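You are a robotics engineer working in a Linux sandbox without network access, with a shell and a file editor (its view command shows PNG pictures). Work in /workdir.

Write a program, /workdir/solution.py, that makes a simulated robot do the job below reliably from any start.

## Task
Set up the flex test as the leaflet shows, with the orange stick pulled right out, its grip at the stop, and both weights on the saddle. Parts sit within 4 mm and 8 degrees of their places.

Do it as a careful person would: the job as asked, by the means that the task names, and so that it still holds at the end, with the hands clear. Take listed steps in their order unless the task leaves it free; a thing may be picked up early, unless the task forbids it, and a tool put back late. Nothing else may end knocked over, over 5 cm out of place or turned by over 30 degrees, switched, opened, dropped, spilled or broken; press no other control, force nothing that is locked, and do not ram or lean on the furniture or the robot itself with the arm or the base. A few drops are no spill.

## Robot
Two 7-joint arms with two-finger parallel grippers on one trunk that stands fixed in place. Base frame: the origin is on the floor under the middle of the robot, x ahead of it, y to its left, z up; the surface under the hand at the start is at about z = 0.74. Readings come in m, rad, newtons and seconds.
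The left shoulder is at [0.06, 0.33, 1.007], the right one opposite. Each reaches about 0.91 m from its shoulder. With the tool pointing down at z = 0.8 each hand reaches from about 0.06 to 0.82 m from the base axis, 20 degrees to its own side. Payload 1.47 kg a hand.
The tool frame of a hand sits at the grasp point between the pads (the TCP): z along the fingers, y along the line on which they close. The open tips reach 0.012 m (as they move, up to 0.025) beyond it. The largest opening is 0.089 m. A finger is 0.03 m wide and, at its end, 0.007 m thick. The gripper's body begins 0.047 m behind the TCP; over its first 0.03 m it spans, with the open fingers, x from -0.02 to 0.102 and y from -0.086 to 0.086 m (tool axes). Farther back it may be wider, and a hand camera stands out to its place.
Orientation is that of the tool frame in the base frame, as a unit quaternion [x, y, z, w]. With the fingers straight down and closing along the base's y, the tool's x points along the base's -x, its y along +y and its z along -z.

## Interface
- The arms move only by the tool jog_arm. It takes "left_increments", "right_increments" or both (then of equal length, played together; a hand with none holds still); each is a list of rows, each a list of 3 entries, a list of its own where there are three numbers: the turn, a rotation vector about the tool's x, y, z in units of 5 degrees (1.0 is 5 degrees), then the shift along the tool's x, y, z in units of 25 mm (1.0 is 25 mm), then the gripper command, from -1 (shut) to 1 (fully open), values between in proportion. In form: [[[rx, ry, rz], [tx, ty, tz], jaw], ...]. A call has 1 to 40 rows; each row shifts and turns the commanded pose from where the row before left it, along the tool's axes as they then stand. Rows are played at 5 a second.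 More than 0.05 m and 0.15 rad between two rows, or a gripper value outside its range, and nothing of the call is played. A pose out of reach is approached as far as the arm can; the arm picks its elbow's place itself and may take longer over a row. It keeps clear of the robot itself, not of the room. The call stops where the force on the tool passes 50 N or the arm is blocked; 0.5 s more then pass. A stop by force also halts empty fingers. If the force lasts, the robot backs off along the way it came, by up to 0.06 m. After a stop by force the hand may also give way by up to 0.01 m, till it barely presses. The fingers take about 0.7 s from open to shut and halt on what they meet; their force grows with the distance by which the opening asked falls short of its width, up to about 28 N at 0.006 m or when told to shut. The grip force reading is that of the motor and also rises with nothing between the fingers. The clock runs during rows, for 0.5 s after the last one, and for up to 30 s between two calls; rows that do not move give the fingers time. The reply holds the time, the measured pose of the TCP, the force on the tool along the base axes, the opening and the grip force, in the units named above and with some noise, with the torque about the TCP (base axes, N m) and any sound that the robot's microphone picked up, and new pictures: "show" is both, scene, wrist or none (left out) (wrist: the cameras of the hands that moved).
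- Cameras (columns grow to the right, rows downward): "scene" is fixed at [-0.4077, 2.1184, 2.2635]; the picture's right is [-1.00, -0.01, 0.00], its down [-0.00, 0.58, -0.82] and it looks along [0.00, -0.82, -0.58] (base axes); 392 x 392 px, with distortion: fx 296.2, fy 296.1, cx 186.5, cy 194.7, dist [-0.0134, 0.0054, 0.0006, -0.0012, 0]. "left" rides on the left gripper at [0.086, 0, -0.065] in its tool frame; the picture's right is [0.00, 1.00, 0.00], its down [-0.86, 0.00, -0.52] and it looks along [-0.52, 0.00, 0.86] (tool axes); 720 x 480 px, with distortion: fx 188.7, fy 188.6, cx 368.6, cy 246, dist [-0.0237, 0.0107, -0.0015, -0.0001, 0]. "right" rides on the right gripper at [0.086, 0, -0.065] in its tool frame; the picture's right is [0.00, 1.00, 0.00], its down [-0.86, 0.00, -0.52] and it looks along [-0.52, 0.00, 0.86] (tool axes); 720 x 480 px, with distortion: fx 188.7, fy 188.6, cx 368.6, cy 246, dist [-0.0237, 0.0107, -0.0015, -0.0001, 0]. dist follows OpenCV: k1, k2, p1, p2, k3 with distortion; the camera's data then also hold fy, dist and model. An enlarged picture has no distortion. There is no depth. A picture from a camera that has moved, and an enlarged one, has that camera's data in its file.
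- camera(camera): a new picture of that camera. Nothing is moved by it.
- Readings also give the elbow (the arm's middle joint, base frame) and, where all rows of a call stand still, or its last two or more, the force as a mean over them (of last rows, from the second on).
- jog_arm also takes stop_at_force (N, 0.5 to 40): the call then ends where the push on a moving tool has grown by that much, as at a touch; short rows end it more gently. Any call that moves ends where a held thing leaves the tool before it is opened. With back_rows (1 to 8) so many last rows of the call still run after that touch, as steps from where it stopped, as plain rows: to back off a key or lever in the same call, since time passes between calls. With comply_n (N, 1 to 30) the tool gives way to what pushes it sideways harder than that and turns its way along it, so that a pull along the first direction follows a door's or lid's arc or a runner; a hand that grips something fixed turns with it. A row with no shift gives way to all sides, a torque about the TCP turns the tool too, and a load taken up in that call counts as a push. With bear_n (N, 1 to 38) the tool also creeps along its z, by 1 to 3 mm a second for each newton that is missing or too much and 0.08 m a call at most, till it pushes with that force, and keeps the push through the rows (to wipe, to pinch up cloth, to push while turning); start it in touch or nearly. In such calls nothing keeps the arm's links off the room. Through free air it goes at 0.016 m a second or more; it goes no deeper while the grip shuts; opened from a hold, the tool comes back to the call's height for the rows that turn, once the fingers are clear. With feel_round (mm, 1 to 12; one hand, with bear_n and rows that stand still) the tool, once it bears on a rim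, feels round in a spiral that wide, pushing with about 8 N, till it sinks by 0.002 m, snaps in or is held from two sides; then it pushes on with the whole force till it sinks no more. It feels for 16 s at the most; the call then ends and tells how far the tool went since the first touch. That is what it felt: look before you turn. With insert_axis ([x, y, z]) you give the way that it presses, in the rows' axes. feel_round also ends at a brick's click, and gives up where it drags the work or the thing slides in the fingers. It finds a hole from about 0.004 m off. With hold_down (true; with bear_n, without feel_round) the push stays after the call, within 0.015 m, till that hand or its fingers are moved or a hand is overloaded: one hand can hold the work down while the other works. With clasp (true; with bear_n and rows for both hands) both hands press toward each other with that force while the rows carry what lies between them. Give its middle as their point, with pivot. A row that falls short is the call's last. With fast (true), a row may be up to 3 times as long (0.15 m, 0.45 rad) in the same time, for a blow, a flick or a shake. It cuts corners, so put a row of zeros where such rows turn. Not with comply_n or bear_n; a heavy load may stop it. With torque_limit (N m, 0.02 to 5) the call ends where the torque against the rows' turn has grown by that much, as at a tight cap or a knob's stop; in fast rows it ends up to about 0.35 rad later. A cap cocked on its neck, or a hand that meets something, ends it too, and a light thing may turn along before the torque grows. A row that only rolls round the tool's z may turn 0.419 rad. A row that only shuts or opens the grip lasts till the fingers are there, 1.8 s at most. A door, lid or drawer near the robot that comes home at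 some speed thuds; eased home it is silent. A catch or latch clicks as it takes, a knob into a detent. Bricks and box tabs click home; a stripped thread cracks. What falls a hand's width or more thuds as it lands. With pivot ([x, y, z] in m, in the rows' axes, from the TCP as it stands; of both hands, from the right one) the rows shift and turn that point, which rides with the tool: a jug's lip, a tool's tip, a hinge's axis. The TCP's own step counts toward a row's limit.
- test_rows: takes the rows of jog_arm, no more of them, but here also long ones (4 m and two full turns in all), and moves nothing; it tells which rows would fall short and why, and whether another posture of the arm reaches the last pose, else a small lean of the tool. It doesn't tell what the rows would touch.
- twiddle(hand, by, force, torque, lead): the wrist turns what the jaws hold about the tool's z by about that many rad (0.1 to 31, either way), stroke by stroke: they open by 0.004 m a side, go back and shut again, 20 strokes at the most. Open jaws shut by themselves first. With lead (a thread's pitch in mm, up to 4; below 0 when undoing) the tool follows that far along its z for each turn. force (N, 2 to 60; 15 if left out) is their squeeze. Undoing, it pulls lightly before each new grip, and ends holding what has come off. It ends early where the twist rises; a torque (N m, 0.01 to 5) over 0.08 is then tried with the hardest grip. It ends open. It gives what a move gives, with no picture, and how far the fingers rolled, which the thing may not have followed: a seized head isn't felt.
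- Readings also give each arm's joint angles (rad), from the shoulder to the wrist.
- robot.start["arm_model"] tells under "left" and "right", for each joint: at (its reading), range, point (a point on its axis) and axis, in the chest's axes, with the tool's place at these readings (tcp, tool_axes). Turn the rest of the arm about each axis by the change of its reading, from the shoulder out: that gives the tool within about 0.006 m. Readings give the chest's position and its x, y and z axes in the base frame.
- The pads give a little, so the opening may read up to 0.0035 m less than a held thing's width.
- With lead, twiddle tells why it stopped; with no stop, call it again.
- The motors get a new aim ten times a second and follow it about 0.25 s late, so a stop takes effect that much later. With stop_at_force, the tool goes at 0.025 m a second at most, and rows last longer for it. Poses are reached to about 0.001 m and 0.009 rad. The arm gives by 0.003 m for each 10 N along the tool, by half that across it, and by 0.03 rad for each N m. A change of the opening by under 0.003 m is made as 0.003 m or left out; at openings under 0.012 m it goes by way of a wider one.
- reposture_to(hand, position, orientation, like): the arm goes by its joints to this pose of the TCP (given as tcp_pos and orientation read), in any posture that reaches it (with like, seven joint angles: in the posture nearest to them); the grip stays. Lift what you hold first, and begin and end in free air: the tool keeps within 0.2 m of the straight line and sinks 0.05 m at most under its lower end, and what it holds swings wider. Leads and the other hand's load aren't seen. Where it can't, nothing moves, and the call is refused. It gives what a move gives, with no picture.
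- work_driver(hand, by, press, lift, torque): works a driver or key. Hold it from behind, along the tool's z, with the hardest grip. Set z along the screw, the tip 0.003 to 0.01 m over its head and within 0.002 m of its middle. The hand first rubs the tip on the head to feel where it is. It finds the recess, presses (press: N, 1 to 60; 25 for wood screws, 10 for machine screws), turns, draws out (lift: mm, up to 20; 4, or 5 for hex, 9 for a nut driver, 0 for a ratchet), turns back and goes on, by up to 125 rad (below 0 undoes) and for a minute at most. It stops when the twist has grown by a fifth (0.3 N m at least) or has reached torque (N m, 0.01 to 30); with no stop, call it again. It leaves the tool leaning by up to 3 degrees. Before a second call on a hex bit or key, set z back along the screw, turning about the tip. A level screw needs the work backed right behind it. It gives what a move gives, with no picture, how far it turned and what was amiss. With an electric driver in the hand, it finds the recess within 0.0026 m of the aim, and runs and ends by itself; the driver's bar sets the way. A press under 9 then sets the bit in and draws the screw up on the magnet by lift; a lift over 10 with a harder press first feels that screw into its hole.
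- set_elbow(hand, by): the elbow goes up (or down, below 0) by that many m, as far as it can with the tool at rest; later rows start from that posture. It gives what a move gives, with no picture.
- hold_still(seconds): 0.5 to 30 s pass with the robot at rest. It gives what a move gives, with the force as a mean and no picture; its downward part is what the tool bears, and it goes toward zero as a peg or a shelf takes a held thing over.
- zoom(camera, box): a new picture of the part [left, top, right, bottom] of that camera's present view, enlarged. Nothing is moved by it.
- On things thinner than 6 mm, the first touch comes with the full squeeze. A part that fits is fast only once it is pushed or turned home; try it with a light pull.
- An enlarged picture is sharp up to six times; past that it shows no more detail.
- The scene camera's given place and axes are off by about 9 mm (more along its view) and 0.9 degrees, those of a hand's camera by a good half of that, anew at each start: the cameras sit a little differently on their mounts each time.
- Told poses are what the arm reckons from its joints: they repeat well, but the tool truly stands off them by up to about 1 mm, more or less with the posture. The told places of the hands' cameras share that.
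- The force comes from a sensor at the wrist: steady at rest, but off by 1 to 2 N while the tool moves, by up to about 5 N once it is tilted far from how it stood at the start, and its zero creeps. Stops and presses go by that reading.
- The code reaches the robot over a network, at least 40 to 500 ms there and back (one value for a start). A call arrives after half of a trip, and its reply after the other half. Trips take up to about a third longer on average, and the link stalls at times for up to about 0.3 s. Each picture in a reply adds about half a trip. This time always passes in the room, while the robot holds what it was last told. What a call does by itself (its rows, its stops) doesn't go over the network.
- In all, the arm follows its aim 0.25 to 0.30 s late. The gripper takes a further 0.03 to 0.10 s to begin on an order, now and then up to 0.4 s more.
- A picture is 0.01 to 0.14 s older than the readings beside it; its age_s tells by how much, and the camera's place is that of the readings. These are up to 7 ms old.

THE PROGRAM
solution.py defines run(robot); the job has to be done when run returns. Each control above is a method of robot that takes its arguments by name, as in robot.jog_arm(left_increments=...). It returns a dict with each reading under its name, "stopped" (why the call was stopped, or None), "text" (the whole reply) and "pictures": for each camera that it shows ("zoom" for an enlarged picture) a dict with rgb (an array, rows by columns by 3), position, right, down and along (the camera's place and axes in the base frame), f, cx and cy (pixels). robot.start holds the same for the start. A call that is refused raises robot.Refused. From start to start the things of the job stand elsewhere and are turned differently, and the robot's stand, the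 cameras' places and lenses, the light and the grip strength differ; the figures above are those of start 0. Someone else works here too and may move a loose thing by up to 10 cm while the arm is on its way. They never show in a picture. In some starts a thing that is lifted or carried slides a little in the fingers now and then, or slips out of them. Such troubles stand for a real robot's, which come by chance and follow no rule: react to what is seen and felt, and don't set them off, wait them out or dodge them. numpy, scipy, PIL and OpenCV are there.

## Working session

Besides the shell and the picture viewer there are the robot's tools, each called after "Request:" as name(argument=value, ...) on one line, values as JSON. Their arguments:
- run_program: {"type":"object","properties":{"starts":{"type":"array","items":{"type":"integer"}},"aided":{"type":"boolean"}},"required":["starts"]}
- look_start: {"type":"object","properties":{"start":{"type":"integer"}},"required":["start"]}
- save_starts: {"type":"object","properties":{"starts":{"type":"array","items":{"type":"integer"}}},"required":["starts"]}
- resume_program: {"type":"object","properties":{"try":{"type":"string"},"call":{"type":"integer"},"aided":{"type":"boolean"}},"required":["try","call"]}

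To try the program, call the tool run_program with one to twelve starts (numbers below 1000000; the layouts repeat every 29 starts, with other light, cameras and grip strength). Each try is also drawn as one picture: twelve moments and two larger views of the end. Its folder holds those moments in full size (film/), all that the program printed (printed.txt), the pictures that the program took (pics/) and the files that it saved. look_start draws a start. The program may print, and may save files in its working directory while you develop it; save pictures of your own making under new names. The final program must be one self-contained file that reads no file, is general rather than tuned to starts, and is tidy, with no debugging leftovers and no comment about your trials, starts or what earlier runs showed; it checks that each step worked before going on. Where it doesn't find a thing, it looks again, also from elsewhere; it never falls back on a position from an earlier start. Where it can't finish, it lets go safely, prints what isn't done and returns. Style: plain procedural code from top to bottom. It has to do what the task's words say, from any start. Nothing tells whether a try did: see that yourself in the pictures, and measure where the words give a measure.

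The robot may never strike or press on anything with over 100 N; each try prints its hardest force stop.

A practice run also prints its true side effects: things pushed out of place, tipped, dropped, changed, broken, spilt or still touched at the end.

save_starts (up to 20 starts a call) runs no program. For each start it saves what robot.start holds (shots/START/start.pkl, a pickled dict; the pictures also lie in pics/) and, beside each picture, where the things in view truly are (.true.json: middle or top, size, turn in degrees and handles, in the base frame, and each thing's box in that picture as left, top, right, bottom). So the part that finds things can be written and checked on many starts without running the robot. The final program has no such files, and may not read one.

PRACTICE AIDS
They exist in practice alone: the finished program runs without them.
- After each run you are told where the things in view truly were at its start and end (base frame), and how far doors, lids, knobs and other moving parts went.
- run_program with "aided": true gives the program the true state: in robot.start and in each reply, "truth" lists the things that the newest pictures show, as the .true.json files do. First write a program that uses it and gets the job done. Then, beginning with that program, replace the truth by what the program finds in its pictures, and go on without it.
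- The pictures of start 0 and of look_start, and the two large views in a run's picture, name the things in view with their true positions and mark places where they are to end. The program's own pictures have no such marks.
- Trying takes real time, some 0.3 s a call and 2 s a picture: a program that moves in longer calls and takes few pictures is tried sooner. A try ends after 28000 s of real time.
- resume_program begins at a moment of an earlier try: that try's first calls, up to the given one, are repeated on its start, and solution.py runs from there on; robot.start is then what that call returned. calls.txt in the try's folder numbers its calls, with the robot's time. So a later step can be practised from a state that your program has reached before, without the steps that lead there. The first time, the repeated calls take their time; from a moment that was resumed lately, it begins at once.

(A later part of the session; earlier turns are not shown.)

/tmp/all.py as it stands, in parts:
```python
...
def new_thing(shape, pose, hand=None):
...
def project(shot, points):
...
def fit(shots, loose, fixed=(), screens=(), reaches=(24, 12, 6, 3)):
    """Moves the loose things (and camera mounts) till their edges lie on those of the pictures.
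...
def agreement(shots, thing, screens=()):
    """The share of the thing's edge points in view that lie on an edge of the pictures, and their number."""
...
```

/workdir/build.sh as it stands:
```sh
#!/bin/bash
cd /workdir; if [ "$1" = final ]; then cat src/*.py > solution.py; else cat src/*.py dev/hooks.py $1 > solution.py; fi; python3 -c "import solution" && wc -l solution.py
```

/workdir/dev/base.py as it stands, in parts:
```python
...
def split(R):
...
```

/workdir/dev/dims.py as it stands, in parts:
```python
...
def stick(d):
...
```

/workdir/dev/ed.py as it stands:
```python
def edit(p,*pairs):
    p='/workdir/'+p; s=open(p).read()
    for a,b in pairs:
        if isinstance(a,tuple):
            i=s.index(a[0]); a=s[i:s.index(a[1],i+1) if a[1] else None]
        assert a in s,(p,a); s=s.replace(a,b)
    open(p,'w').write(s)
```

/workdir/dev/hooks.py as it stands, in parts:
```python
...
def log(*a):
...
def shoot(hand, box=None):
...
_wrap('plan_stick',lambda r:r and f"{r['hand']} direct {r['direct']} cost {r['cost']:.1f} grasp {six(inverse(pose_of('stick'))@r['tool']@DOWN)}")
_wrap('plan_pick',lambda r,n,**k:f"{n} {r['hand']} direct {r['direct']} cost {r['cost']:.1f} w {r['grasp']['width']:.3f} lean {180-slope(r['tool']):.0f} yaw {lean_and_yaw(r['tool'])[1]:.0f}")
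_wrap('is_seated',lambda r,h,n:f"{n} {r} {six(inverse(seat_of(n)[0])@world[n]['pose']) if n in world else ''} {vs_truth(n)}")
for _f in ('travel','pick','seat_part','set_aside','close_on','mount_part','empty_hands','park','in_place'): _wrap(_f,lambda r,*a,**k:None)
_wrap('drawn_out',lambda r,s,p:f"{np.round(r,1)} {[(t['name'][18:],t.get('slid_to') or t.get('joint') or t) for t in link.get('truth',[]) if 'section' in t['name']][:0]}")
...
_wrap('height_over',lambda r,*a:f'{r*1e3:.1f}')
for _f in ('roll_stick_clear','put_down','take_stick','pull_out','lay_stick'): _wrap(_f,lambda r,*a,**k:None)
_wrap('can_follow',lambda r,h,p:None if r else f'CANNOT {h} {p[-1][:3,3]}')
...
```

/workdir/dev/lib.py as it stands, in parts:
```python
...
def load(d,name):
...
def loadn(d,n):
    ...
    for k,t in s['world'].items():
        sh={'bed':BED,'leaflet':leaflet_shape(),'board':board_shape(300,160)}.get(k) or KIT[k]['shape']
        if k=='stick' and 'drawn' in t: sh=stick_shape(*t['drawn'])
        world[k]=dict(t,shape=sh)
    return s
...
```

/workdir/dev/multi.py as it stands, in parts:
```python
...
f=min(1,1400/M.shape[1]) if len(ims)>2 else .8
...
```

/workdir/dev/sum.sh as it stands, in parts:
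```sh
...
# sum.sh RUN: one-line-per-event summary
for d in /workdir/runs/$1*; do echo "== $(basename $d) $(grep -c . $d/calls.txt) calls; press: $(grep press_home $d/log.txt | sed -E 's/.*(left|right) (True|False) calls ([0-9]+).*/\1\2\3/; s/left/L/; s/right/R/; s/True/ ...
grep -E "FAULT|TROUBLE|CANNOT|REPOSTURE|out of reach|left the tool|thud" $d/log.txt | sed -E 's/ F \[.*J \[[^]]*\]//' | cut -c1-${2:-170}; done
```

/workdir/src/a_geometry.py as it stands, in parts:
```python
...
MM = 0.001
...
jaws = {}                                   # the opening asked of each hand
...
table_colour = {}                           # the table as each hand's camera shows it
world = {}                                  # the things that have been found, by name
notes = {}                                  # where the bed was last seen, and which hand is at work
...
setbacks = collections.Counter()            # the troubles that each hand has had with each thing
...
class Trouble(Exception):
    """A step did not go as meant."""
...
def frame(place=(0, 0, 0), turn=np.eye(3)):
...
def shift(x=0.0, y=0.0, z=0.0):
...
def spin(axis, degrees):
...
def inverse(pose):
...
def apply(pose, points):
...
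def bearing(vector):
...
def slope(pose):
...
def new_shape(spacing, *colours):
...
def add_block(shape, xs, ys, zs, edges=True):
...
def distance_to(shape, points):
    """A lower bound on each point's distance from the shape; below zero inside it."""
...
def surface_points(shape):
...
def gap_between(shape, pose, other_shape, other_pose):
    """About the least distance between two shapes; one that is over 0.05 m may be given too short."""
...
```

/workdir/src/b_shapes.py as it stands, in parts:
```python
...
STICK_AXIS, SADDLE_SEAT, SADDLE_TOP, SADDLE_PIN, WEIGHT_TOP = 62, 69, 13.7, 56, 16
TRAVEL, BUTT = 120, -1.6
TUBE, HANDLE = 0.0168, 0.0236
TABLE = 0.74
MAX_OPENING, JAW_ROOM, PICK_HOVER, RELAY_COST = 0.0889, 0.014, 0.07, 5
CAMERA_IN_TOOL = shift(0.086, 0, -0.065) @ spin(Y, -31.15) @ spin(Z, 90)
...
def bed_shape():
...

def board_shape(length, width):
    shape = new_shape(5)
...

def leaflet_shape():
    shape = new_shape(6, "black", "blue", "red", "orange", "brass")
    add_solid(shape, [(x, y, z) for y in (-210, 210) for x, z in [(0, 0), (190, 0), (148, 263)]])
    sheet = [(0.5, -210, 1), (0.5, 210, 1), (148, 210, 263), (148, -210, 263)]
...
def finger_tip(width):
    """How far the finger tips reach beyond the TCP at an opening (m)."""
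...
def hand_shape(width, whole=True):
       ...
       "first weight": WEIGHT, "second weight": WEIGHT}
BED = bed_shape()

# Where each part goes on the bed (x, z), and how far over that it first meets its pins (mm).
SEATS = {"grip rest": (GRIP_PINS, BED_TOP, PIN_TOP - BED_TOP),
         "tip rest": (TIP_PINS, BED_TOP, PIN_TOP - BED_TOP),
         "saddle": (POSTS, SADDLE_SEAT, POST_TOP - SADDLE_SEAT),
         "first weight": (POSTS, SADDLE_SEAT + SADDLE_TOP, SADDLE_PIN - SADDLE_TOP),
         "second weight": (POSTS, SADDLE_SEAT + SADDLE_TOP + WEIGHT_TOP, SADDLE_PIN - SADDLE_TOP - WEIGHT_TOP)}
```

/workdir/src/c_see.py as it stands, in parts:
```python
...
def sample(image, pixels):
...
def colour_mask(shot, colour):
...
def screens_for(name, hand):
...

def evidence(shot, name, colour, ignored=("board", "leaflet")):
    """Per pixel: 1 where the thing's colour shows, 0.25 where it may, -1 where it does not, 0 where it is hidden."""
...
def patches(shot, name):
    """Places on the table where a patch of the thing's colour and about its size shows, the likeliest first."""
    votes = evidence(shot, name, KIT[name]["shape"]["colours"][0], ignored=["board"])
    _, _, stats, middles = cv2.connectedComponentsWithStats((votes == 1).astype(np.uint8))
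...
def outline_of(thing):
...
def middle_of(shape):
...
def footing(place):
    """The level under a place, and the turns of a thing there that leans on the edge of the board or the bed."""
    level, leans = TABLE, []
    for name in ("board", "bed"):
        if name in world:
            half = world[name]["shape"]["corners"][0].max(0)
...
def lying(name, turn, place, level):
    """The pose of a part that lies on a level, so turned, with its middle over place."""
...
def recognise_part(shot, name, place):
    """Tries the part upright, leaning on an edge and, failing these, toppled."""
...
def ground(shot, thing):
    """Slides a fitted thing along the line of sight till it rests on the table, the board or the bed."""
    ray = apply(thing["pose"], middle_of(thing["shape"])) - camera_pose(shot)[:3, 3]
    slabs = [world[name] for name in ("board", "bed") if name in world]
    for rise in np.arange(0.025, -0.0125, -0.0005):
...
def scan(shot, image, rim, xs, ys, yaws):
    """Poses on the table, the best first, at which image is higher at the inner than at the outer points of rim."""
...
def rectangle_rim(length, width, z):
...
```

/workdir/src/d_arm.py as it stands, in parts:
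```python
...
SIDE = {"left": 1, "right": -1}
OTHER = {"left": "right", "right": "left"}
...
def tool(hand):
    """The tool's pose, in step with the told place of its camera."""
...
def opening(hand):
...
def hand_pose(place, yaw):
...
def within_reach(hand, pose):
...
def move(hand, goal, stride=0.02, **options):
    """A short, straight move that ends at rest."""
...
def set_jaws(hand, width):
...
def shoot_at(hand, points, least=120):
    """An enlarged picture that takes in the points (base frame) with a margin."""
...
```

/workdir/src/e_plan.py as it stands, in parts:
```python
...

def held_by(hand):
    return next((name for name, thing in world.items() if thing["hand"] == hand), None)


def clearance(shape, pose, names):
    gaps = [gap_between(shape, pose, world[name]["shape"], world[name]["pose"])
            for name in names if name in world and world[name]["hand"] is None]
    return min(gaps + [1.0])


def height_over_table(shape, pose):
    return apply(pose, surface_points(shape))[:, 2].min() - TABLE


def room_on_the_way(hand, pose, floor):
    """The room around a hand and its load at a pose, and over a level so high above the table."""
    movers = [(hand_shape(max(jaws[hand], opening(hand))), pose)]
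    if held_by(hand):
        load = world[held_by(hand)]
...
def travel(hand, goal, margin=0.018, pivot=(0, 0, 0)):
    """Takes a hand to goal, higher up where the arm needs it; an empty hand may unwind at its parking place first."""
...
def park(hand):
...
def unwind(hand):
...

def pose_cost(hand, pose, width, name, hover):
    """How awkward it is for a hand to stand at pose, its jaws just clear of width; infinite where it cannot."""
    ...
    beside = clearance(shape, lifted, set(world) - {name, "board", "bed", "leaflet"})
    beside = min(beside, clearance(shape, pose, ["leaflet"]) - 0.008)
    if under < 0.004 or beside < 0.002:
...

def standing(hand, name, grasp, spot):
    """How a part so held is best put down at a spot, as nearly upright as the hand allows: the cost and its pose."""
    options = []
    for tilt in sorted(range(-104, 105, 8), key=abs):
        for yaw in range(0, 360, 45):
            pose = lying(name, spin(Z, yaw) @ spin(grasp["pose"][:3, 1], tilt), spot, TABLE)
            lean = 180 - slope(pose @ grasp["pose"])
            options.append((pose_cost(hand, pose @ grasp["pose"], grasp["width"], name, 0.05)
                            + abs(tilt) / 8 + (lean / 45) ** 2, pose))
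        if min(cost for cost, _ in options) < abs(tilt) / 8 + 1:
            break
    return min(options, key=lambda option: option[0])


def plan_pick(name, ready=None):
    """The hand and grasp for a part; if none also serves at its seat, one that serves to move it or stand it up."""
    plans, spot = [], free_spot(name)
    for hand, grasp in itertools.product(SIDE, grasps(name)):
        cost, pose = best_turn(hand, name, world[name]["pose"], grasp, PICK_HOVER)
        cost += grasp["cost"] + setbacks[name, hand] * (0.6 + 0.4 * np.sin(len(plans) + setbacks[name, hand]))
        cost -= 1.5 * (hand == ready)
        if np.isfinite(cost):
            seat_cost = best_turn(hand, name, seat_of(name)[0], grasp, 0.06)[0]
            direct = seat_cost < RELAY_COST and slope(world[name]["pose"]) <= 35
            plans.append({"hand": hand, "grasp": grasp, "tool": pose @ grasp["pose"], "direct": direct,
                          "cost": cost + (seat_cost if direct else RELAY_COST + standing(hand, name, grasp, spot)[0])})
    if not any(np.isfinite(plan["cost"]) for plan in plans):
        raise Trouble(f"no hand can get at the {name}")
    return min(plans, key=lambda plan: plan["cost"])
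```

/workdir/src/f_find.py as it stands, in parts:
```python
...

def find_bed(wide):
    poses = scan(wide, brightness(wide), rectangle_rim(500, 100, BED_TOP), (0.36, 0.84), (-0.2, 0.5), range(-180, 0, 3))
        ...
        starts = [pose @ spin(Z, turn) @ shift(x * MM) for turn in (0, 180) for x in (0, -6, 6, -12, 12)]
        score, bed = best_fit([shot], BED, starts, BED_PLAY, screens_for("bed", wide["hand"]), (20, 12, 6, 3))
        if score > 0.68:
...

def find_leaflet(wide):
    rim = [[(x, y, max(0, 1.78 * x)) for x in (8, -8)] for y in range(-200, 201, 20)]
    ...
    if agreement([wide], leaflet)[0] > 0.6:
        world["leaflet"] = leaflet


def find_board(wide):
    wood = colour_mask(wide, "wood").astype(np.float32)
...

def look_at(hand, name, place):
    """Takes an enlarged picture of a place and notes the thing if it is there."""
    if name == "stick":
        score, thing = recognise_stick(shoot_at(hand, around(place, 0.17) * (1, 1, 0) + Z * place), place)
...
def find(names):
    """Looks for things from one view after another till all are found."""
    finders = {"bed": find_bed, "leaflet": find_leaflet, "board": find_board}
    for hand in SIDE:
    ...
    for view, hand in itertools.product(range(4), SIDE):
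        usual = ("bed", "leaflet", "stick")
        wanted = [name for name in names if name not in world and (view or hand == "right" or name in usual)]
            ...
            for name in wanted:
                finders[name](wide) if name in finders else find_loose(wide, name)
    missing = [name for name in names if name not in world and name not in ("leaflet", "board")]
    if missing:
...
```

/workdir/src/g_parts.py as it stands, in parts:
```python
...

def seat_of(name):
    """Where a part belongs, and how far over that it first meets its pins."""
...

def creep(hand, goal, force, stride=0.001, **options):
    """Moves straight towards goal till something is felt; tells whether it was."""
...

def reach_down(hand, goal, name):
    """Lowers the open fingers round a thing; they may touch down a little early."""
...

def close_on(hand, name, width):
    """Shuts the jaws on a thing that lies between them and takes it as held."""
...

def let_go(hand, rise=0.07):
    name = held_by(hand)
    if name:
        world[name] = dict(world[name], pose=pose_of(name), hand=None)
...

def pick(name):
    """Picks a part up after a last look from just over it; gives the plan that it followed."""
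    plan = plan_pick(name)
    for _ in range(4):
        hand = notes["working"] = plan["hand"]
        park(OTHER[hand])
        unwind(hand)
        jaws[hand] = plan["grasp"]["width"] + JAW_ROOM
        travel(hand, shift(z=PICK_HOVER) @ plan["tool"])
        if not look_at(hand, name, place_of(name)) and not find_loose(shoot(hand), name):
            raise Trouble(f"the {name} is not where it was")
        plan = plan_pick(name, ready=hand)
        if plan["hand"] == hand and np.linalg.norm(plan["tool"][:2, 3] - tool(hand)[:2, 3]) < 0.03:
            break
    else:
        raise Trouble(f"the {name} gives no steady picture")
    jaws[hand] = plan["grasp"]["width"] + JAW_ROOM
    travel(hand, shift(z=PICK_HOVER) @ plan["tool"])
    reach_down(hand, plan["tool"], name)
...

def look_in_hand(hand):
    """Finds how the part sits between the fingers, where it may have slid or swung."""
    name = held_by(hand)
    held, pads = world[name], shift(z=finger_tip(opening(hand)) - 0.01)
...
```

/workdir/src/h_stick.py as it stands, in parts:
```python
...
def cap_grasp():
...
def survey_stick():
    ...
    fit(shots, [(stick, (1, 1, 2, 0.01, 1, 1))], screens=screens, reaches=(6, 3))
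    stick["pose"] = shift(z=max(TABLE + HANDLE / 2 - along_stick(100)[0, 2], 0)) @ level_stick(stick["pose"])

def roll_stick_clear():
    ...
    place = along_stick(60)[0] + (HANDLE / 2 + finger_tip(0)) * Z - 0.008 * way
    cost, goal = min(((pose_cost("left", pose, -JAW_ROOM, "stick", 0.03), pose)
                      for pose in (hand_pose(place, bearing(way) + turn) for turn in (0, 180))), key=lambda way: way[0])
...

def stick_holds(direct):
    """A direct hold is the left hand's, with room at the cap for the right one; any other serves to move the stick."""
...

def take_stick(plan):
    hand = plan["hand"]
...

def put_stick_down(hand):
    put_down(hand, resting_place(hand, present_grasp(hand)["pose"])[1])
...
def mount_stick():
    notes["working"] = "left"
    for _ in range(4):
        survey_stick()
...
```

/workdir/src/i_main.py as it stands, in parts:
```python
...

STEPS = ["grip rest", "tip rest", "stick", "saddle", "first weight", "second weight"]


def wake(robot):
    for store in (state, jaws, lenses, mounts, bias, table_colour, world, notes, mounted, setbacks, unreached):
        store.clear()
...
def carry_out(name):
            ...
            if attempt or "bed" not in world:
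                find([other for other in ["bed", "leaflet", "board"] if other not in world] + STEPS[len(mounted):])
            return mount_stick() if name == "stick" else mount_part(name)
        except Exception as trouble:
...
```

View /tmp/m.png

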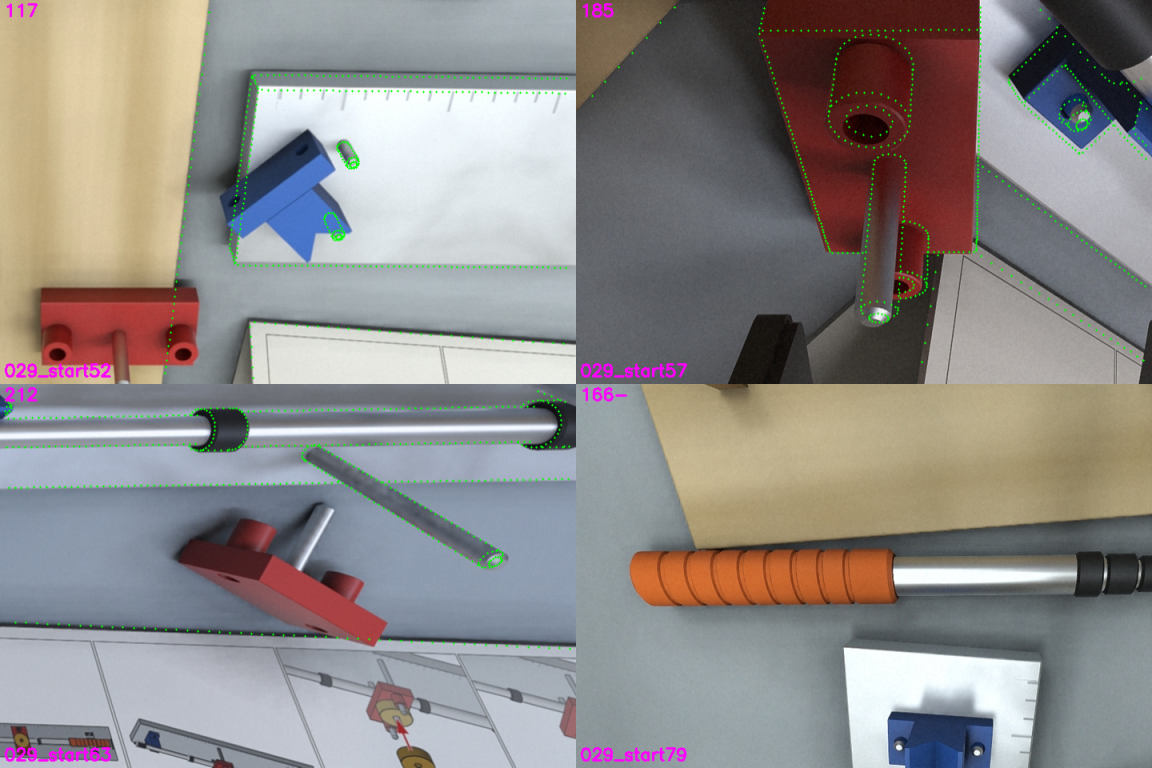

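```bash
cd /workdir && python3 - <<'E'
exec(open('/workdir/dev/lib.py').read())
s=loadn('/workdir/runs/029_start79',167)
for t in s['truth']:
    if 'board' in t['name']: print(t)
print(sorted(int(f[-7:-4]) for f in glob.glob('/workdir/runs/029_start79/shot*.pkl') if 130<int(f[-7:-4])<170))
E
cat dev/show.py; python3 dev/multi.py 029_start79/152- 029_start79/154- 029_start50/13- 2>&1 | tail -1; ls runs/028_start50/shot0[01]*.jpg
```

```text
{'name': 'stick board', 'centre': [0.618, 0.545, 0.756], 'size': [0.14, 0.3, 0.032], 'yaw': -82.0, 'tilt': 0, 'foot_top_z': [0.74, 0.772]}
[139, 140, 142, 143, 145, 146, 148, 149, 150, 151, 154, 155, 157, 158, 163, 164, 166, 167]
# show.py run n[:colourname] ... -> /tmp/m.png with believed edges (state at the NEXT shot if n+)
exec(open('/workdir/dev/lib.py').read())
d=glob.glob('/workdir/runs/'+sys.argv[1]+'*')[0]; ims=[]
for a in sys.argv[2:]:
    n,_,name=a.partition(':'); plain=n.endswith('-'); nxt=n.endswith('+'); n=int(n.strip('+-'))
    s=loadn(d,n)
    if nxt:
        m=min(k for k in [int(os.path.basename(f)[4:7]) for f in glob.glob(d+'/shot*.pkl')] if k>n); keep=dict(mounts); loadn(d,m); mounts.update(keep)
    im=s['rgb'][:,:,::-1].copy()
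    if name:
        v=evidence(s,name,(world[name] if name in world else KIT[name])['shape']['colours'][0]); im=np.dstack([np.where(v==0,128,0),np.where(v>0,255,im[...,1]//2),im[...,2]//2]).astype(np.uint8)
    if not plain: draw(s,list(world.values()),im,(0,0,255) if name else (0,255,0))
    cv2.putText(im,a,(5,20),0,.7,(255,0,255),2); ims.append(cv2.resize(im,(720,480)))
c=2 if len(ims)>1 else 1
while len(ims)%c: ims.append(ims[0]*0)
M=np.vstack([np.hstack(ims[i:i+c]) for i in range(0,len(ims),c)])
if len(ims)>2: M=cv2.resize(M,None,fx=.8,fy=.8,interpolation=cv2.INTER_AREA)
cv2.imwrite('/tmp/m.png',M)
subprocess.CalledProcessError: Command '['python3', '/workdir/dev/show.py', '029_start79', '152-']' returned non-zero exit status 1.
runs/028_start50/shot002.jpg
runs/028_start50/shot003.jpg
runs/028_start50/shot005.jpg
runs/028_start50/shot008.jpg
runs/028_start50/shot009.jpg
runs/028_start50/shot011.jpg
runs/028_start50/shot014.jpg
runs/028_start50/shot015.jpg
runs/028_start50/shot016.jpg
runs/028_start50/shot018.jpg
runs/028_start50/shot019.jpg
```

```bash
cd /workdir && python3 dev/multi.py 029_start79/148- 029_start79/155- 029_start79/157- 028_start50/14- && echo ok
```

```text
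ok
```

View /tmp/m.png

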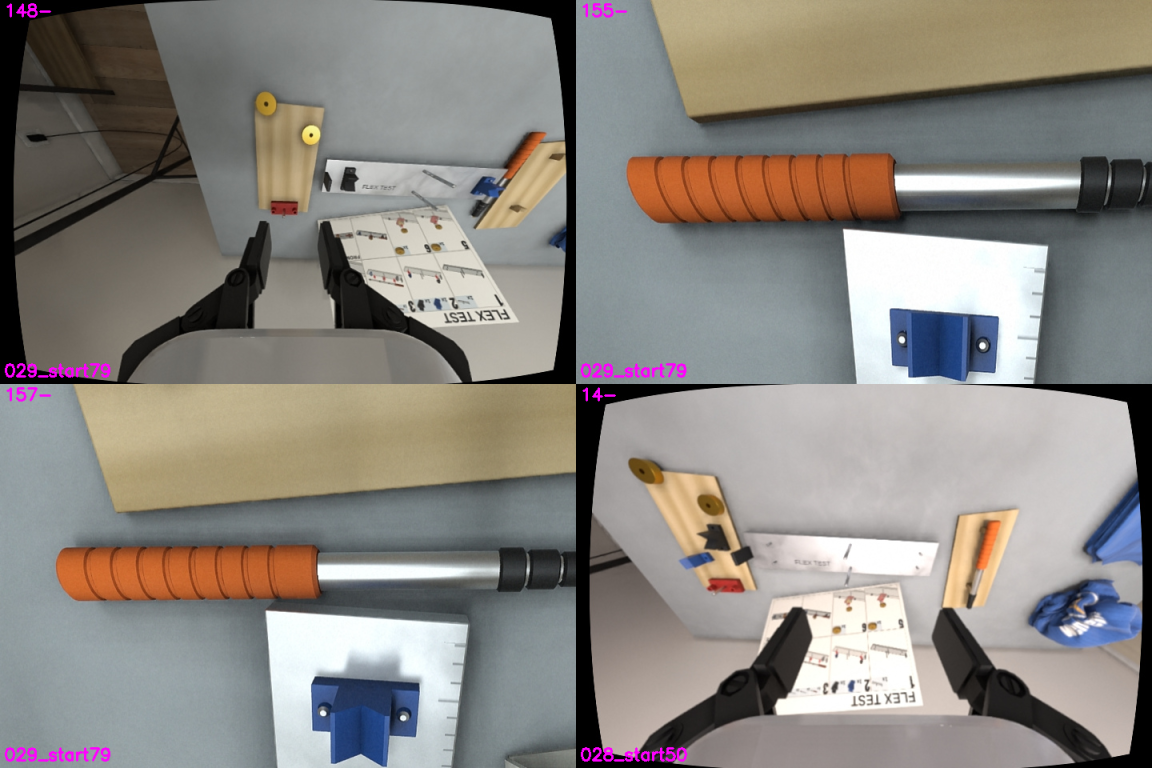

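```bash
cd /workdir && cat > /tmp/k.py <<'E'
exec(open('/workdir/dev/lib.py').read())
out=[]
for d,ks in (('029_start79',(139,154,163)),('029_start75',None)):
    D='/workdir/runs/'+d
    if ks is None:
        import re
        k0=int(re.search(r'#(\d+)\] FAULT stick',open(D+'/log.txt').read())[1])
        ks=[k for k in sorted(int(f[-7:-4]) for f in glob.glob(D+'/shot*.pkl')) if k>k0]
        ks=[k for k in ks if loadn(D,k)['hand']=='left'][:16]; print(ks); ks=ks[6:9]
    for k in ks:
        s=loadn(D,k); t=[t for t in s['truth'] if t['name']=='stick board']
        if not t: print('no truth',k); continue
        t=t[0]; P=shift(*t['centre'][:2],TABLE)@spin(Z,t['yaw']+90)
        for z in (.009,.030):
            g=np.stack(np.meshgrid(np.arange(-160,160,.5),np.arange(-50,50,.5)),-1)*MM
            pts=apply(P,np.concatenate([g,np.full(g.shape[:2]+(1,),z)],-1))
            im=np.nan_to_num(sample(s['rgb'].astype(np.float32),project(s,pts))).astype(np.uint8)[:,:,::-1].copy()
            for x in range(-150,151,50): cv2.line(im,(2*x+320,0),(2*x+320,12),(0,0,255),1)
            cv2.putText(im,f'{d} {k} z{z}',(5,190),0,.5,(255,0,255),1); out.append(im)
cv2.imwrite('/tmp/m.png',np.vstack([np.hstack(out[i:i+2]) for i in range(0,len(out),2)]))
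E
python3 /tmp/k.py && echo ok
```

```text
no truth 139
[126, 127, 129, 130, 132, 133, 141, 142, 144, 145, 152, 161, 166, 167, 168, 170]
ok
```

View /tmp/m.png

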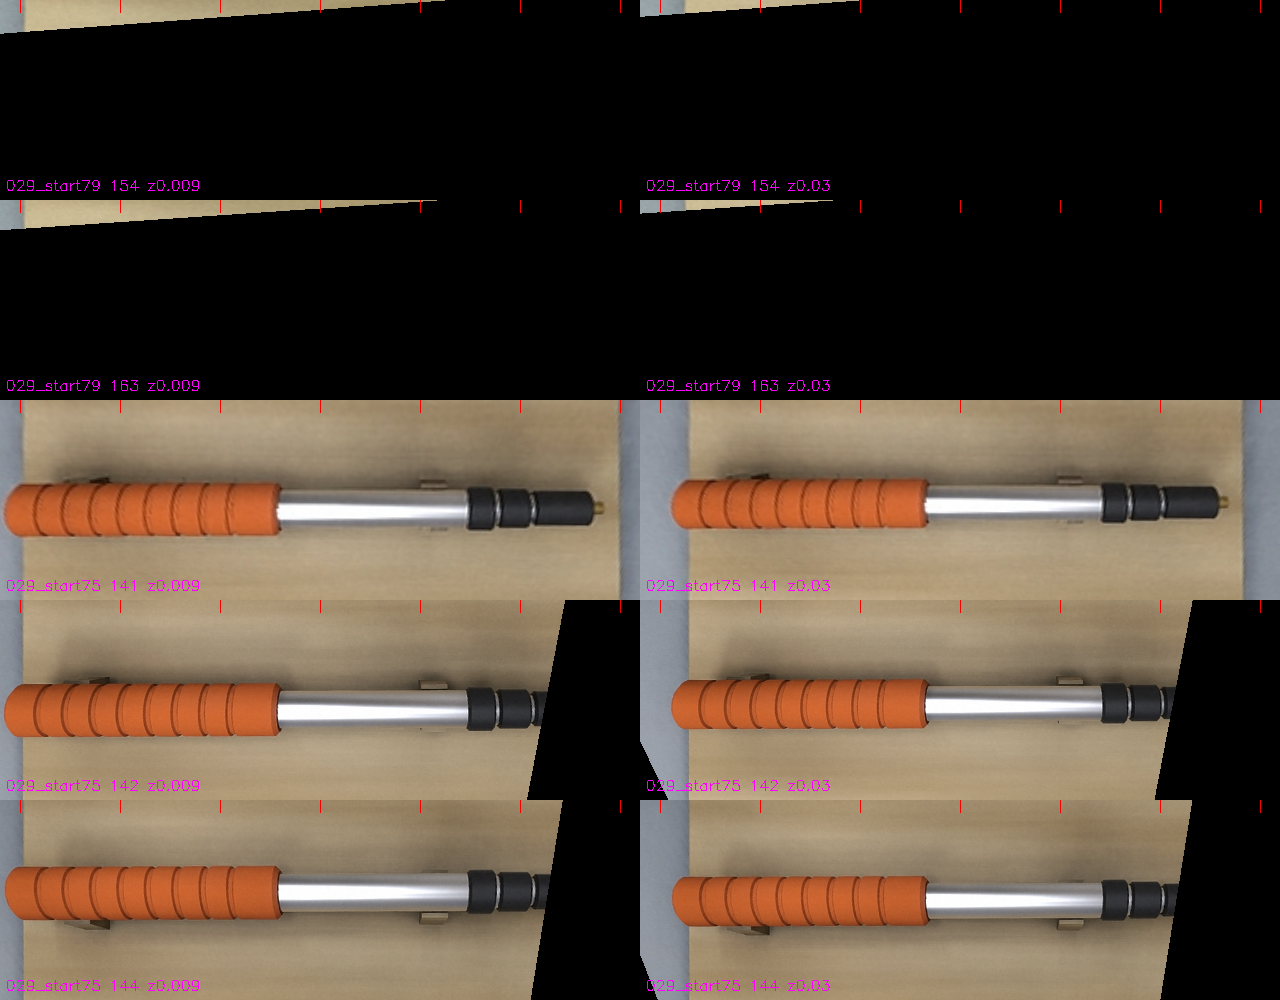

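```bash
cd /workdir && cp -r src /tmp/src_before_pinch && python3 - <<'E'
exec(open('/workdir/dev/ed.py').read())
edit('src/b_shapes.py',
(('def board_shape','\n\ndef leaflet_shape'),'''def board_shape(width, chocks=()):
    shape = new_shape(5)
    add_block(shape, (-BOARD_LENGTH / 2, BOARD_LENGTH / 2), (-width / 2, width / 2), (0, BOARD_TOP))
    for x in chocks:
        add_block(shape, (x - 6, x + 6), (-14, 14), (BOARD_TOP, 32), edges=False)
    return shape
'''),
('TRAVEL, BUTT = 120, -1.6\n','TRAVEL, BUTT = 120, -1.6\nBOARD_LENGTH, BOARD_TOP = 300, 9\n'),
('MAX_OPENING, JAW_ROOM, PICK_HOVER, RELAY_COST = 0.0889, 0.014, 0.07, 5','MAX_OPENING, JAW_ROOM, TIGHT_ROOM, PICK_HOVER, RELAY_COST = 0.0889, 0.014, 0.008, 0.07, 5'),
('BED = bed_shape()\n','''BED = bed_shape()

# The boards on which the kit is laid out: width (mm), chocks (mm along it) and the side of the table (y) it is on.
BOARDS = {"parts board": (160, (), (-0.45, 0.2)), "stick board": (140, (-100, 55), (0.3, 0.8))}
SLABS = ["bed", *BOARDS]
'''))
edit('src/c_see.py',
('def evidence(shot, name, colour, ignored=("board", "leaflet")):','def evidence(shot, name, colour, ignored=("leaflet", *BOARDS)):'),
('ignored=["board"])','ignored=BOARDS)'),
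('''    for name in ("board", "bed"):
        if name in world:''','''    for name in SLABS:
        if name in world:'''),
('leans on the edge of the board or the bed','leans on the edge of a board or the bed'),
('on the table, the board or the bed','on the table, a board or the bed'),
('for name in ("board", "bed") if name in world]','for name in SLABS if name in world]'))
edit('src/e_plan.py',
(('def pose_cost','    beside = min(beside'),'''def pose_cost(hand, pose, width, name, hover, room=JAW_ROOM):
    """How awkward it is for a hand to stand at pose, its jaws just clear of width; infinite where it cannot."""
    above = shift(z=hover) @ pose
    if pose[2, 2] > -0.35 or not (within_reach(hand, pose) and within_reach(hand, above)):
        return np.inf
    shape, lifted = hand_shape(width + room), shift(z=0.004) @ pose
    under = min(clearance(shape, lifted, SLABS), height_over_table(shape, lifted))
    beside = clearance(shape, lifted, set(world) - {name, "leaflet", *SLABS})
'''),
(('def standing',None),'''def standing(hand, name, grasp, spot):
    """How a part so held is best put down at a spot, as nearly upright as the hand allows: the cost and its pose."""
    attitudes = [(abs(tilt) / 8, spin(grasp["pose"][:3, 1], tilt)) for tilt in sorted(range(-104, 105, 8), key=abs)]
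    options = []
    for handicap, attitude in attitudes + [(20, frame(turn=pose_of(name)[:3, :3]))]:
        for yaw in range(0, 360, 45):
            pose = lying(name, spin(Z, yaw) @ attitude, spot, TABLE)
            lean = 180 - slope(pose @ grasp["pose"])
            options.append((pose_cost(hand, pose @ grasp["pose"], grasp["width"], name, 0.05)
                            + handicap + (lean / 45) ** 2, pose))
        if min(cost for cost, _ in options) < handicap + 1:
            break
    return min(options, key=lambda option: option[0])


def new_plan(hand, pose, width, cost, direct=False, room=JAW_ROOM, slack=0.005):
    """A way to take a thing: the jaws open by room over its width, and may close by slack under it."""
    return {"hand": hand, "tool": pose, "width": width, "cost": cost, "direct": direct, "room": room, "slack": slack}


def grasp_plans(name):
    """A direct grasp also serves at the part's seat; any other serves to move it or to stand it up."""
    spot = free_spot(name)
    for hand, grasp in itertools.product(SIDE, grasps(name)):
        cost, pose = best_turn(hand, name, world[name]["pose"], grasp, PICK_HOVER)
        if np.isfinite(cost):
            seat_cost = best_turn(hand, name, seat_of(name)[0], grasp, 0.06)[0]
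            direct = seat_cost < RELAY_COST and slope(world[name]["pose"]) <= 35
            cost += grasp["cost"] + (seat_cost if direct else RELAY_COST + standing(hand, name, grasp, spot)[0])
            yield new_plan(hand, pose @ grasp["pose"], grasp["width"], cost, direct)


def pinch_plans(name):
    """Ways to nip whatever piece of a hemmed-in part stands out, so as to move it."""
    points = apply(pose_of(name), surface_points(world[name]["shape"]))
    yaws = [bearing(axis) + turn for axis in pose_of(name)[:3, :3].T if abs(axis[2]) < 0.6 for turn in (90, -90)]
    for yaw, pitch, roll, aside, depth in itertools.product(yaws, range(-45, 46, 15), (0, -12, 12),
                                                            range(-30, 31, 15), (7, 13)):
        aim = hand_pose(place_of(name), yaw) @ spin(Y, pitch) @ spin(X, roll) @ shift(aside * MM)
        x, y, z = apply(inverse(aim), points).T
        tips = z[np.abs(x) < 0.008].min(initial=1) + depth * MM
        between, on_pads = y[(np.abs(x) < 0.018) & (z < tips)], y[(np.abs(x) < 0.012) & (z < tips - 0.004)]
        if len(on_pads) and 0.006 < np.ptp(between) < MAX_OPENING - TIGHT_ROOM:
            width = np.ptp(between)
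            pose = aim @ shift(0, between.min() + width / 2, tips - finger_tip(width))
            cost = (13 - depth) / 3 + (pitch / 30) ** 2 + abs(roll) / 8 + abs(aside) / 15
            cost += (width - np.ptp(on_pads)) / 0.002
            for hand in SIDE:
                yield new_plan(hand, pose, width, cost + pose_cost(hand, pose, width, name, PICK_HOVER, TIGHT_ROOM),
                               room=TIGHT_ROOM, slack=width / 2)


def choose(name, *kinds, ready=None):
    """The cheapest plan of the first kind that has one; setbacks shake the choice up."""
    for plans in kinds:
        plans = [plan for plan in plans if np.isfinite(plan["cost"])]
        for number, plan in enumerate(plans):
            failures = setbacks[name, plan["hand"]]
            plan["cost"] += failures * (0.6 + 0.4 * np.sin(number + failures)) - 1.5 * (plan["hand"] == ready)
        if plans:
            return min(plans, key=lambda plan: plan["cost"])
    return None


def plan_pick(name, ready=None):
    plan = choose(name, grasp_plans(name), pinch_plans(name), ready=ready)
    if plan is None:
        raise Trouble(f"no hand can get at the {name}")
    return plan
'''),
('''def held_by(hand):
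    return next((name for name, thing in world.items() if thing["hand"] == hand), None)
''','''def held_by(hand):
    return next((name for name, thing in world.items() if thing["hand"] == hand), None)


def pose_of(name):
    thing = world[name]
    return tool(thing["hand"]) @ thing["pose"] if thing["hand"] else thing["pose"]


def place_of(name):
    return apply(pose_of(name), middle_of(world[name]["shape"]))


def seat_of(name):
    """Where a part belongs, and how far over that it first meets its pins."""
    x, z, entry = SEATS[name]
    return world["bed"]["pose"] @ shift(x * MM, 0, z * MM), entry * MM
'''))
edit('src/f_find.py',
(('def find_board','\n\ndef look_at'),'''def find_board(wide, name):
    width, chocks, side = BOARDS[name]
    wood = colour_mask(wide, "wood").astype(np.float32)
    poses = scan(wide, wood, rectangle_rim(BOARD_LENGTH, width, BOARD_TOP), (0.36, 0.84), side, range(-90, 90, 4))
    board = new_thing(board_shape(width, chocks), poses[0])
    shot = shoot_at(wide["hand"], outline_of(board))
    fit([shot], [(board, (10, 10, 0.3, 0.1, 0.1, 5))], reaches=(24, 12, 6, 3))
    if chocks and "stick" in world and pose_of("stick")[:3, 0] @ board["pose"][:3, 0] < 0:
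        board["pose"] = board["pose"] @ spin(Z, 180)
    if agreement([shot], board)[0] > 0.6:
        world[name] = board
'''),
('def find_bed(wide):','def find_bed(wide, name):'),('screens_for("bed", wide["hand"])','screens_for(name, wide["hand"])'),
('def find_leaflet(wide):','def find_leaflet(wide, name):'),('world["leaflet"] = leaflet','world[name] = leaflet'),
('{"bed": find_bed, "leaflet": find_leaflet, "board": find_board}','{"bed": find_bed, "leaflet": find_leaflet, "parts board": find_board, "stick board": find_board}'),
('usual = ("bed", "leaflet", "stick")','usual = ("bed", "leaflet", "stick", "stick board")'),
('finders[name](wide) if name in finders else find_loose(wide, name)','finders.get(name, find_loose)(wide, name)'),
('name not in ("leaflet", "board")]','name not in ("leaflet", *BOARDS)]'))
edit('src/g_parts.py',
(('def seat_of','def creep'),''),
(('def close_on','\n\ndef let_go'),'''def hover(plan):
    hand = notes["working"] = plan["hand"]
    park(OTHER[hand])
    jaws[hand] = plan["width"] + plan["room"]
    travel(hand, shift(z=PICK_HOVER) @ plan["tool"])


def take(name, plan):
    """Lowers the open fingers round a thing, where they may touch down a little early, and shuts them on it."""
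    hand, goal = plan["hand"], plan["tool"]
    hover(plan)
    if creep(hand, shift(z=0.004) @ goal, 5, stride=0.003) or creep(hand, goal, 4):
        if tool(hand)[2, 3] > goal[2, 3] + 0.006:
            raise Trouble(f"the fingers met something beside the {name}")
        move(hand, shift(z=0.001) @ tool(hand))
    set_jaws(hand, 0)
    if not -plan["slack"] < opening(hand) - plan["width"] < 0.003:
        raise Trouble(f"the jaws did not close on the {name} as expected")
    world[name] = dict(world[name], pose=inverse(tool(hand)) @ pose_of(name), hand=hand, width=opening(hand))
'''),
(('def reach_down','def hover'),''),
(('def pick','\n\ndef look_in_hand'),'''def pick(name):
    """Picks a part up after a last look from just over it; gives the plan that it followed."""
    plan = plan_pick(name)
    for _ in range(4):
        hand, expected = plan["hand"], place_of(name)
        park(OTHER[hand])
        unwind(hand)
        hover(plan)
        if not look_at(hand, name, expected) and not find_loose(shoot(hand), name):
            raise Trouble(f"the {name} is not where it was")
        plan = plan_pick(name, ready=hand)
        if plan["hand"] == hand and np.linalg.norm(place_of(name) - expected) < 0.02:
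            take(name, plan)
            move(hand, shift(z=0.03) @ tool(hand), stride=0.006)
            check_grip(hand)
            return plan
    raise Trouble(f"the {name} gives no steady picture")
'''))
edit('src/h_stick.py',
('''    stick["pose"] = shift(z=max(TABLE + HANDLE / 2 - along_stick(100)[0, 2], 0)) @ level_stick(stick["pose"])''',
'''    handle = along_stick(60)[0]
    stick["pose"] = shift(z=max(footing(handle)[0] + HANDLE / 2 - handle[2], 0)) @ level_stick(stick["pose"])'''),
('''pose_cost("left", pose, -JAW_ROOM, "stick", 0.03)''','''pose_cost("left", pose, 0, "stick", 0.03, room=0)'''),
(('def stick_holds','def put_stick_down'),'''def stick_plans(ways, stations):
    """Holds on the stick, each with its grasp; ways are pairs of a hand and a yaw."""
    for (hand, yaw), along, pitch, depth, room in itertools.product(ways, stations, (35, 20, 10, 0), (15, 11, 8, 5.5),
                                                                    (JAW_ROOM, TIGHT_ROOM)):
        grasp, width = stick_grasp(along, pitch, depth, yaw), TUBE if along > 120 else HANDLE
        cost = pose_cost(hand, pose_of("stick") @ grasp, width, "stick", PICK_HOVER, room)
        if np.isfinite(cost):
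            cost += abs(along - 148) / 20 + (35 - pitch) / 20 + (15 - depth) / 3 + 2 * (room < JAW_ROOM)
            yield grasp, new_plan(hand, pose_of("stick") @ grasp, width, cost, room=room)


def plan_stick():
    """A direct hold is the left hand's, with room at the cap for the right one; any other serves to move the stick."""
    body, seat = hand_shape(0.04), stick_seat() @ shift(0.01)
    direct = (dict(plan, direct=True, cost=plan["cost"] + pose_cost("left", seat @ grasp, plan["width"], "stick", 0))
              for grasp, plan in stick_plans([("left", 180)], (148, 138, 165, 180, 100))
              if gap_between(body, grasp, body, cap_grasp()) > 0.018)
    others = (dict(plan, cost=plan["cost"] + resting_place(plan["hand"], grasp)[0])
              for grasp, plan in stick_plans(itertools.product(SIDE, (0, 180)), (148, 180, 100, 60)))
    return choose("stick", direct, others)


'''),
('take_stick(plan)','take("stick", plan)'),
('''    notes["working"] = "left"
''',''))
edit('src/i_main.py',
('''                find([other for other in ["bed", "leaflet", "board"] if other not in world] + STEPS[len(mounted):])
''','''                unknown = [other for other in ("bed", "leaflet", "parts board", "stick board") if other not in world]
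                find(sorted(unknown + STEPS[len(mounted):], key=lambda other: other == "stick board"))
'''))
edit('dev/hooks.py',("'close_on',","'take',"),("'take_stick',",""),("w {r['grasp']['width']:.3f}","w {r['width']:.3f} room {r['room']}"))
edit('dev/lib.py',("'board':board_shape(300,160)}","'board':board_shape(160),'parts board':board_shape(160),'stick board':board_shape(140,(-100,55))}"),("world[k]=dict(t,shape=sh)","world['parts board' if k=='board' else k]=dict(t,shape=sh)"))
E
python3 /tmp/unused.py; cat src/*.py | awk 'length>120{print NR": "$0}'; grep -n '"board"' src/*.py
cat > /tmp/k.py <<'E'
exec(open('/workdir/dev/lib.py').read())
for d,k,name,kk in (('029_start52',119,'tip rest',117),('029_start57',185,'saddle',185),('029_start63',213,'saddle',212),('026_start1',268,'second weight',268)):
    D='/workdir/runs/'+d
    s=loadn(D,kk); tr=min([t for t in s['truth'] if name.split()[-1] in t['name']],key=lambda t:-t['tilt']); p=np.array(tr['centre'])
    sc,t=recognise_part(s,name,p); 
    loadn(D,k); world[name]=t
    t0=time.time(); n=len([p for p in grasp_plans(name) if np.isfinite(p['cost'])]); t1=time.time()
    pl=sorted([p for p in pinch_plans(name) if np.isfinite(p['cost'])],key=lambda p:p['cost'])
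    print(d,round(sc,2),list(world)[-4:],'grasps',n,'pinches',len(pl),round(t1-t0,1),round(time.time()-t1,1))
    for p in pl[:3]:
        g={'pose':inverse(pose_of(name))@p['tool'],'width':p['width']}
        st=standing(p['hand'],name,g,free_spot(name))
        print('   ',p['hand'],round(p['cost'],1),round(p['width']*1e3,1),'tip in part',apply(g['pose'],(0,0,finger_tip(p['width'])))*1e3,'y',g['pose'][:3,1],'lean',round(180-slope(p['tool'])),'stand',round(st[0],1),round(slope(st[1])))
E
python3 /tmp/k.py
```

```text
['run']
pose_cost unused set() missing set() shadow {'hover'}
best_turn unused set() missing set() shadow {'hover'}
choose unused set() missing {'ready'} shadow set()
029_start52 0.86 ['bed', 'stick', 'tip rest', 'saddle'] grasps 0 pinches 541 0.2 2.3
    right 1.7 26.1 tip in part [ 0.05  0.01 37.18] y [ 0. -1.  0.] lean 0 stand 5.2 24
    left 1.9 44.4 tip in part [-2.34 16.15 22.18] y [ 0.  0. -1.] lean 15 stand 20.1 90
    right 1.9 53.6 tip in part [-1.2   0.01  6.32] y [ 0. -1.  0.] lean 15 stand 7.7 48
029_start57 0.85 ['bed', 'saddle', 'first weight', 'second weight'] grasps 0 pinches 206 0.1 1.4
    right 1.5 12.6 tip in part [-2.94  2.91 33.39] y [ 0.96 -0.07 -0.27] lean 15 stand 0.6 0
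    right 2.0 12.6 tip in part [-2.94  2.91 33.39] y [-0.96  0.07  0.27] lean 15 stand 0.6 0
    right 2.5 11.0 tip in part [-1.   -7.01 46.02] y [ 0.96 -0.07 -0.27] lean 15 stand 0.6 0
029_start63 0.72 ['tip rest', 'stick', 'bed', 'saddle'] grasps 0 pinches 206 0.8 1.7
    left 0.0 12.6 tip in part [-12.44   0.06  10.96] y [ 0.4  -0.   -0.92] lean 0 stand 20.0 114
    left 0.1 12.6 tip in part [-12.44   0.06  10.96] y [-0.4   0.    0.92] lean 0 stand 20.0 114
    left 0.3 12.6 tip in part [-14.49  -5.41  10.05] y [-0.4   0.    0.92] lean 15 stand 20.1 114
026_start1 0.85 ['saddle', 'first weight', 'bed', 'second weight'] grasps 0 pinches 280 2.3 2.3
    left 1.0 15.4 tip in part [-15.     7.63   7.99] y [ 0. -0.  1.] lean 0 stand 20.0 90
    right 1.0 15.4 tip in part [-15.     7.63   7.99] y [ 0. -0.  1.] lean 0 stand 20.0 90
    left 1.3 15.4 tip in part [-16.28   2.78   7.99] y [ 0. -0.  1.] lean 15 stand 20.1 90
```

```bash
cd /workdir && python3 - <<'E'
exec(open('/workdir/dev/ed.py').read())
edit('src/g_parts.py',('def hover(plan)','def stand_over(plan)'),('    hover(plan)','    stand_over(plan)'),
('''    if not -plan["slack"] < opening(hand) - plan["width"] < 0.003:''','''    if abs(opening(hand) - plan["width"]) > plan["slack"]:'''))
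edit('src/e_plan.py',
('the jaws open by room over its width, and may close by slack under it','the jaws open by room over its width, and should close to within slack of it'),
('''    points = apply(pose_of(name), surface_points(world[name]["shape"]))
''','''    shape = world[name]["shape"]
    grid = np.array(list(itertools.product(np.arange(-60, 60, 2.5) * MM, repeat=3)))
    points = apply(pose_of(name), np.vstack([surface_points(shape), grid[distance_to(shape, grid) < 0]]))
'''))
edit('src/i_main.py',
(('                unknown = [other','            return mount_stick'),'''                find([other for other in SEARCH_ORDER if other not in world or other in STEPS[len(mounted):]])
'''),
('"second weight"]\n','"second weight"]\nSEARCH_ORDER = ["bed", "leaflet", "parts board", *STEPS, "stick board"]\n'))
E
python3 /tmp/unused.py; python3 /tmp/k.py
cat > /tmp/l.py <<'E'
exec(open('/workdir/dev/lib.py').read())
for D in sorted(glob.glob('/workdir/runs/02[78]*')):
    ks=sorted(int(f[-7:-4]) for f in glob.glob(D+'/shot*.pkl'))
    wide=None;tr=None
    for k in ks[:40]:
        s=pickle.load(open(f'{D}/shot{k:03d}.pkl','rb'))
        if wide is None and s['hand']=='left' and s['f']<200 and k>9: wide=k
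        tr=tr or next((t for t in s['truth'] or [] if t['name']=='stick board'),None)
    nx=loadn(D,ks[ks.index(wide)+1]); w=loadn(D,wide); table_colour.update(nx['table_colour'])
    shoot_at=lambda *a,**k:w
    find_board(w,'stick board'); b=world.get('stick board')
    print(D[-7:],wide,b and (b['pose'][:2,3]*1e3).round(),b and round(bearing(b['pose'][:3,0])),b and round(agreement([w],b)[0],2),tr and (tr['centre'][:2],tr['yaw']+90))
E
python3 /tmp/l.py
```

```text
['run']
choose unused set() missing {'ready'} shadow set()
029_start52 0.86 ['bed', 'stick', 'tip rest', 'saddle'] grasps 0 pinches 541 0.2 2.2
    right 1.7 26.1 tip in part [ 0.05  0.01 37.18] y [ 0. -1.  0.] lean 0 stand 5.2 24
    left 1.9 44.4 tip in part [-2.34 16.15 22.18] y [ 0.  0. -1.] lean 15 stand 20.1 90
    right 1.9 53.6 tip in part [-1.2   0.01  6.32] y [ 0. -1.  0.] lean 15 stand 7.7 48
029_start57 0.85 ['bed', 'saddle', 'first weight', 'second weight'] grasps 0 pinches 206 0.1 1.6
    right 1.5 12.6 tip in part [-2.94  2.91 33.39] y [ 0.96 -0.07 -0.27] lean 15 stand 0.6 0
    right 2.0 12.6 tip in part [-2.94  2.91 33.39] y [-0.96  0.07  0.27] lean 15 stand 0.6 0
    right 2.5 11.0 tip in part [-1.   -7.01 46.02] y [ 0.96 -0.07 -0.27] lean 15 stand 0.6 0
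029_start63 0.72 ['tip rest', 'stick', 'bed', 'saddle'] grasps 0 pinches 215 0.8 1.8
    left 1.0 15.1 tip in part [-11.94   0.05   9.83] y [ 0.4  -0.   -0.92] lean 0 stand 20.0 114
    left 1.1 15.1 tip in part [-11.94   0.05   9.83] y [-0.4   0.    0.92] lean 0 stand 20.0 114
    left 1.3 16.1 tip in part [-13.8   -5.41   8.47] y [-0.4   0.    0.92] lean 15 stand 20.1 114
026_start1 0.85 ['saddle', 'first weight', 'bed', 'second weight'] grasps 0 pinches 276 2.3 2.2
    left 1.0 15.4 tip in part [-15.     7.63   7.99] y [ 0. -0.  1.] lean 0 stand 20.0 90
    right 1.0 15.4 tip in part [-15.     7.63   7.99] y [ 0. -0.  1.] lean 0 stand 20.0 90
    left 1.3 15.4 tip in part [-16.34   3.02   7.99] y [ 0. -0.  1.] lean 15 stand 20.1 90
start33 15 [610. 568.] 6 0.94 ([0.608, 0.569], 6.0)
start34 15 [623. 591.] -2 0.99 ([0.622, 0.595], -1.0)
start36 14 [629. 591.] 2 0.93 ([0.626, 0.594], 3.0)
start37 15 [626. 553.] 3 0.94 ([0.624, 0.556], 3.0)
start42 14 [619. 590.] -5 0.95 ([0.619, 0.591], -5.0)
start43 14 [711. 542.] -13 0.97 ([0.709, 0.544], -13.0)
start44 14 [626. 578.] 3 0.95 ([0.623, 0.576], 3.0)
start45 15 [620. 587.] 4 0.93 ([0.616, 0.587], 4.0)
start46 14 [653. 583.] 15 0.97 ([0.65, 0.582], 15.0)
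start47 14 [649. 586.] 1 0.93 ([0.646, 0.587], 1.0)
start48 14 [632. 593.] -8 0.96 ([0.631, 0.592], -7.0)
start53 15 [712. 626.] 1 0.93 ([0.71, 0.627], 2.0)
start49 15 [656. 586.] 12 0.93 ([0.653, 0.584], 12.0)
start50 14 [621. 543.] 9 0.99 ([0.619, 0.544], 9.0)
start51 14 [615. 591.] -3 0.97 ([0.613, 0.591], -3.0)
start58 14 [657. 497.] 7 0.99 ([0.653, 0.494], 6.0)
start59 14 [630. 637.] 9 0.93 ([0.628, 0.637], 9.0)
start60 14 [639. 556.] -1 0.9 ([0.637, 0.558], -1.0)
start61 15 [647. 553.] 2 0.92 ([0.645, 0.553], 2.0)
start64 14 [646. 595.] 2 0.95 ([0.643, 0.595], 2.0)
start67 14 [618. 524.] -6 0.98 ([0.615, 0.526], -6.0)
start68 14 [635. 588.] 6 0.95 ([0.633, 0.588], 6.0)
start69 14 [607. 591.] 2 0.96 ([0.608, 0.591], 2.0)
start70 14 [639. 572.] 0 0.93 ([0.638, 0.572], 1.0)
```

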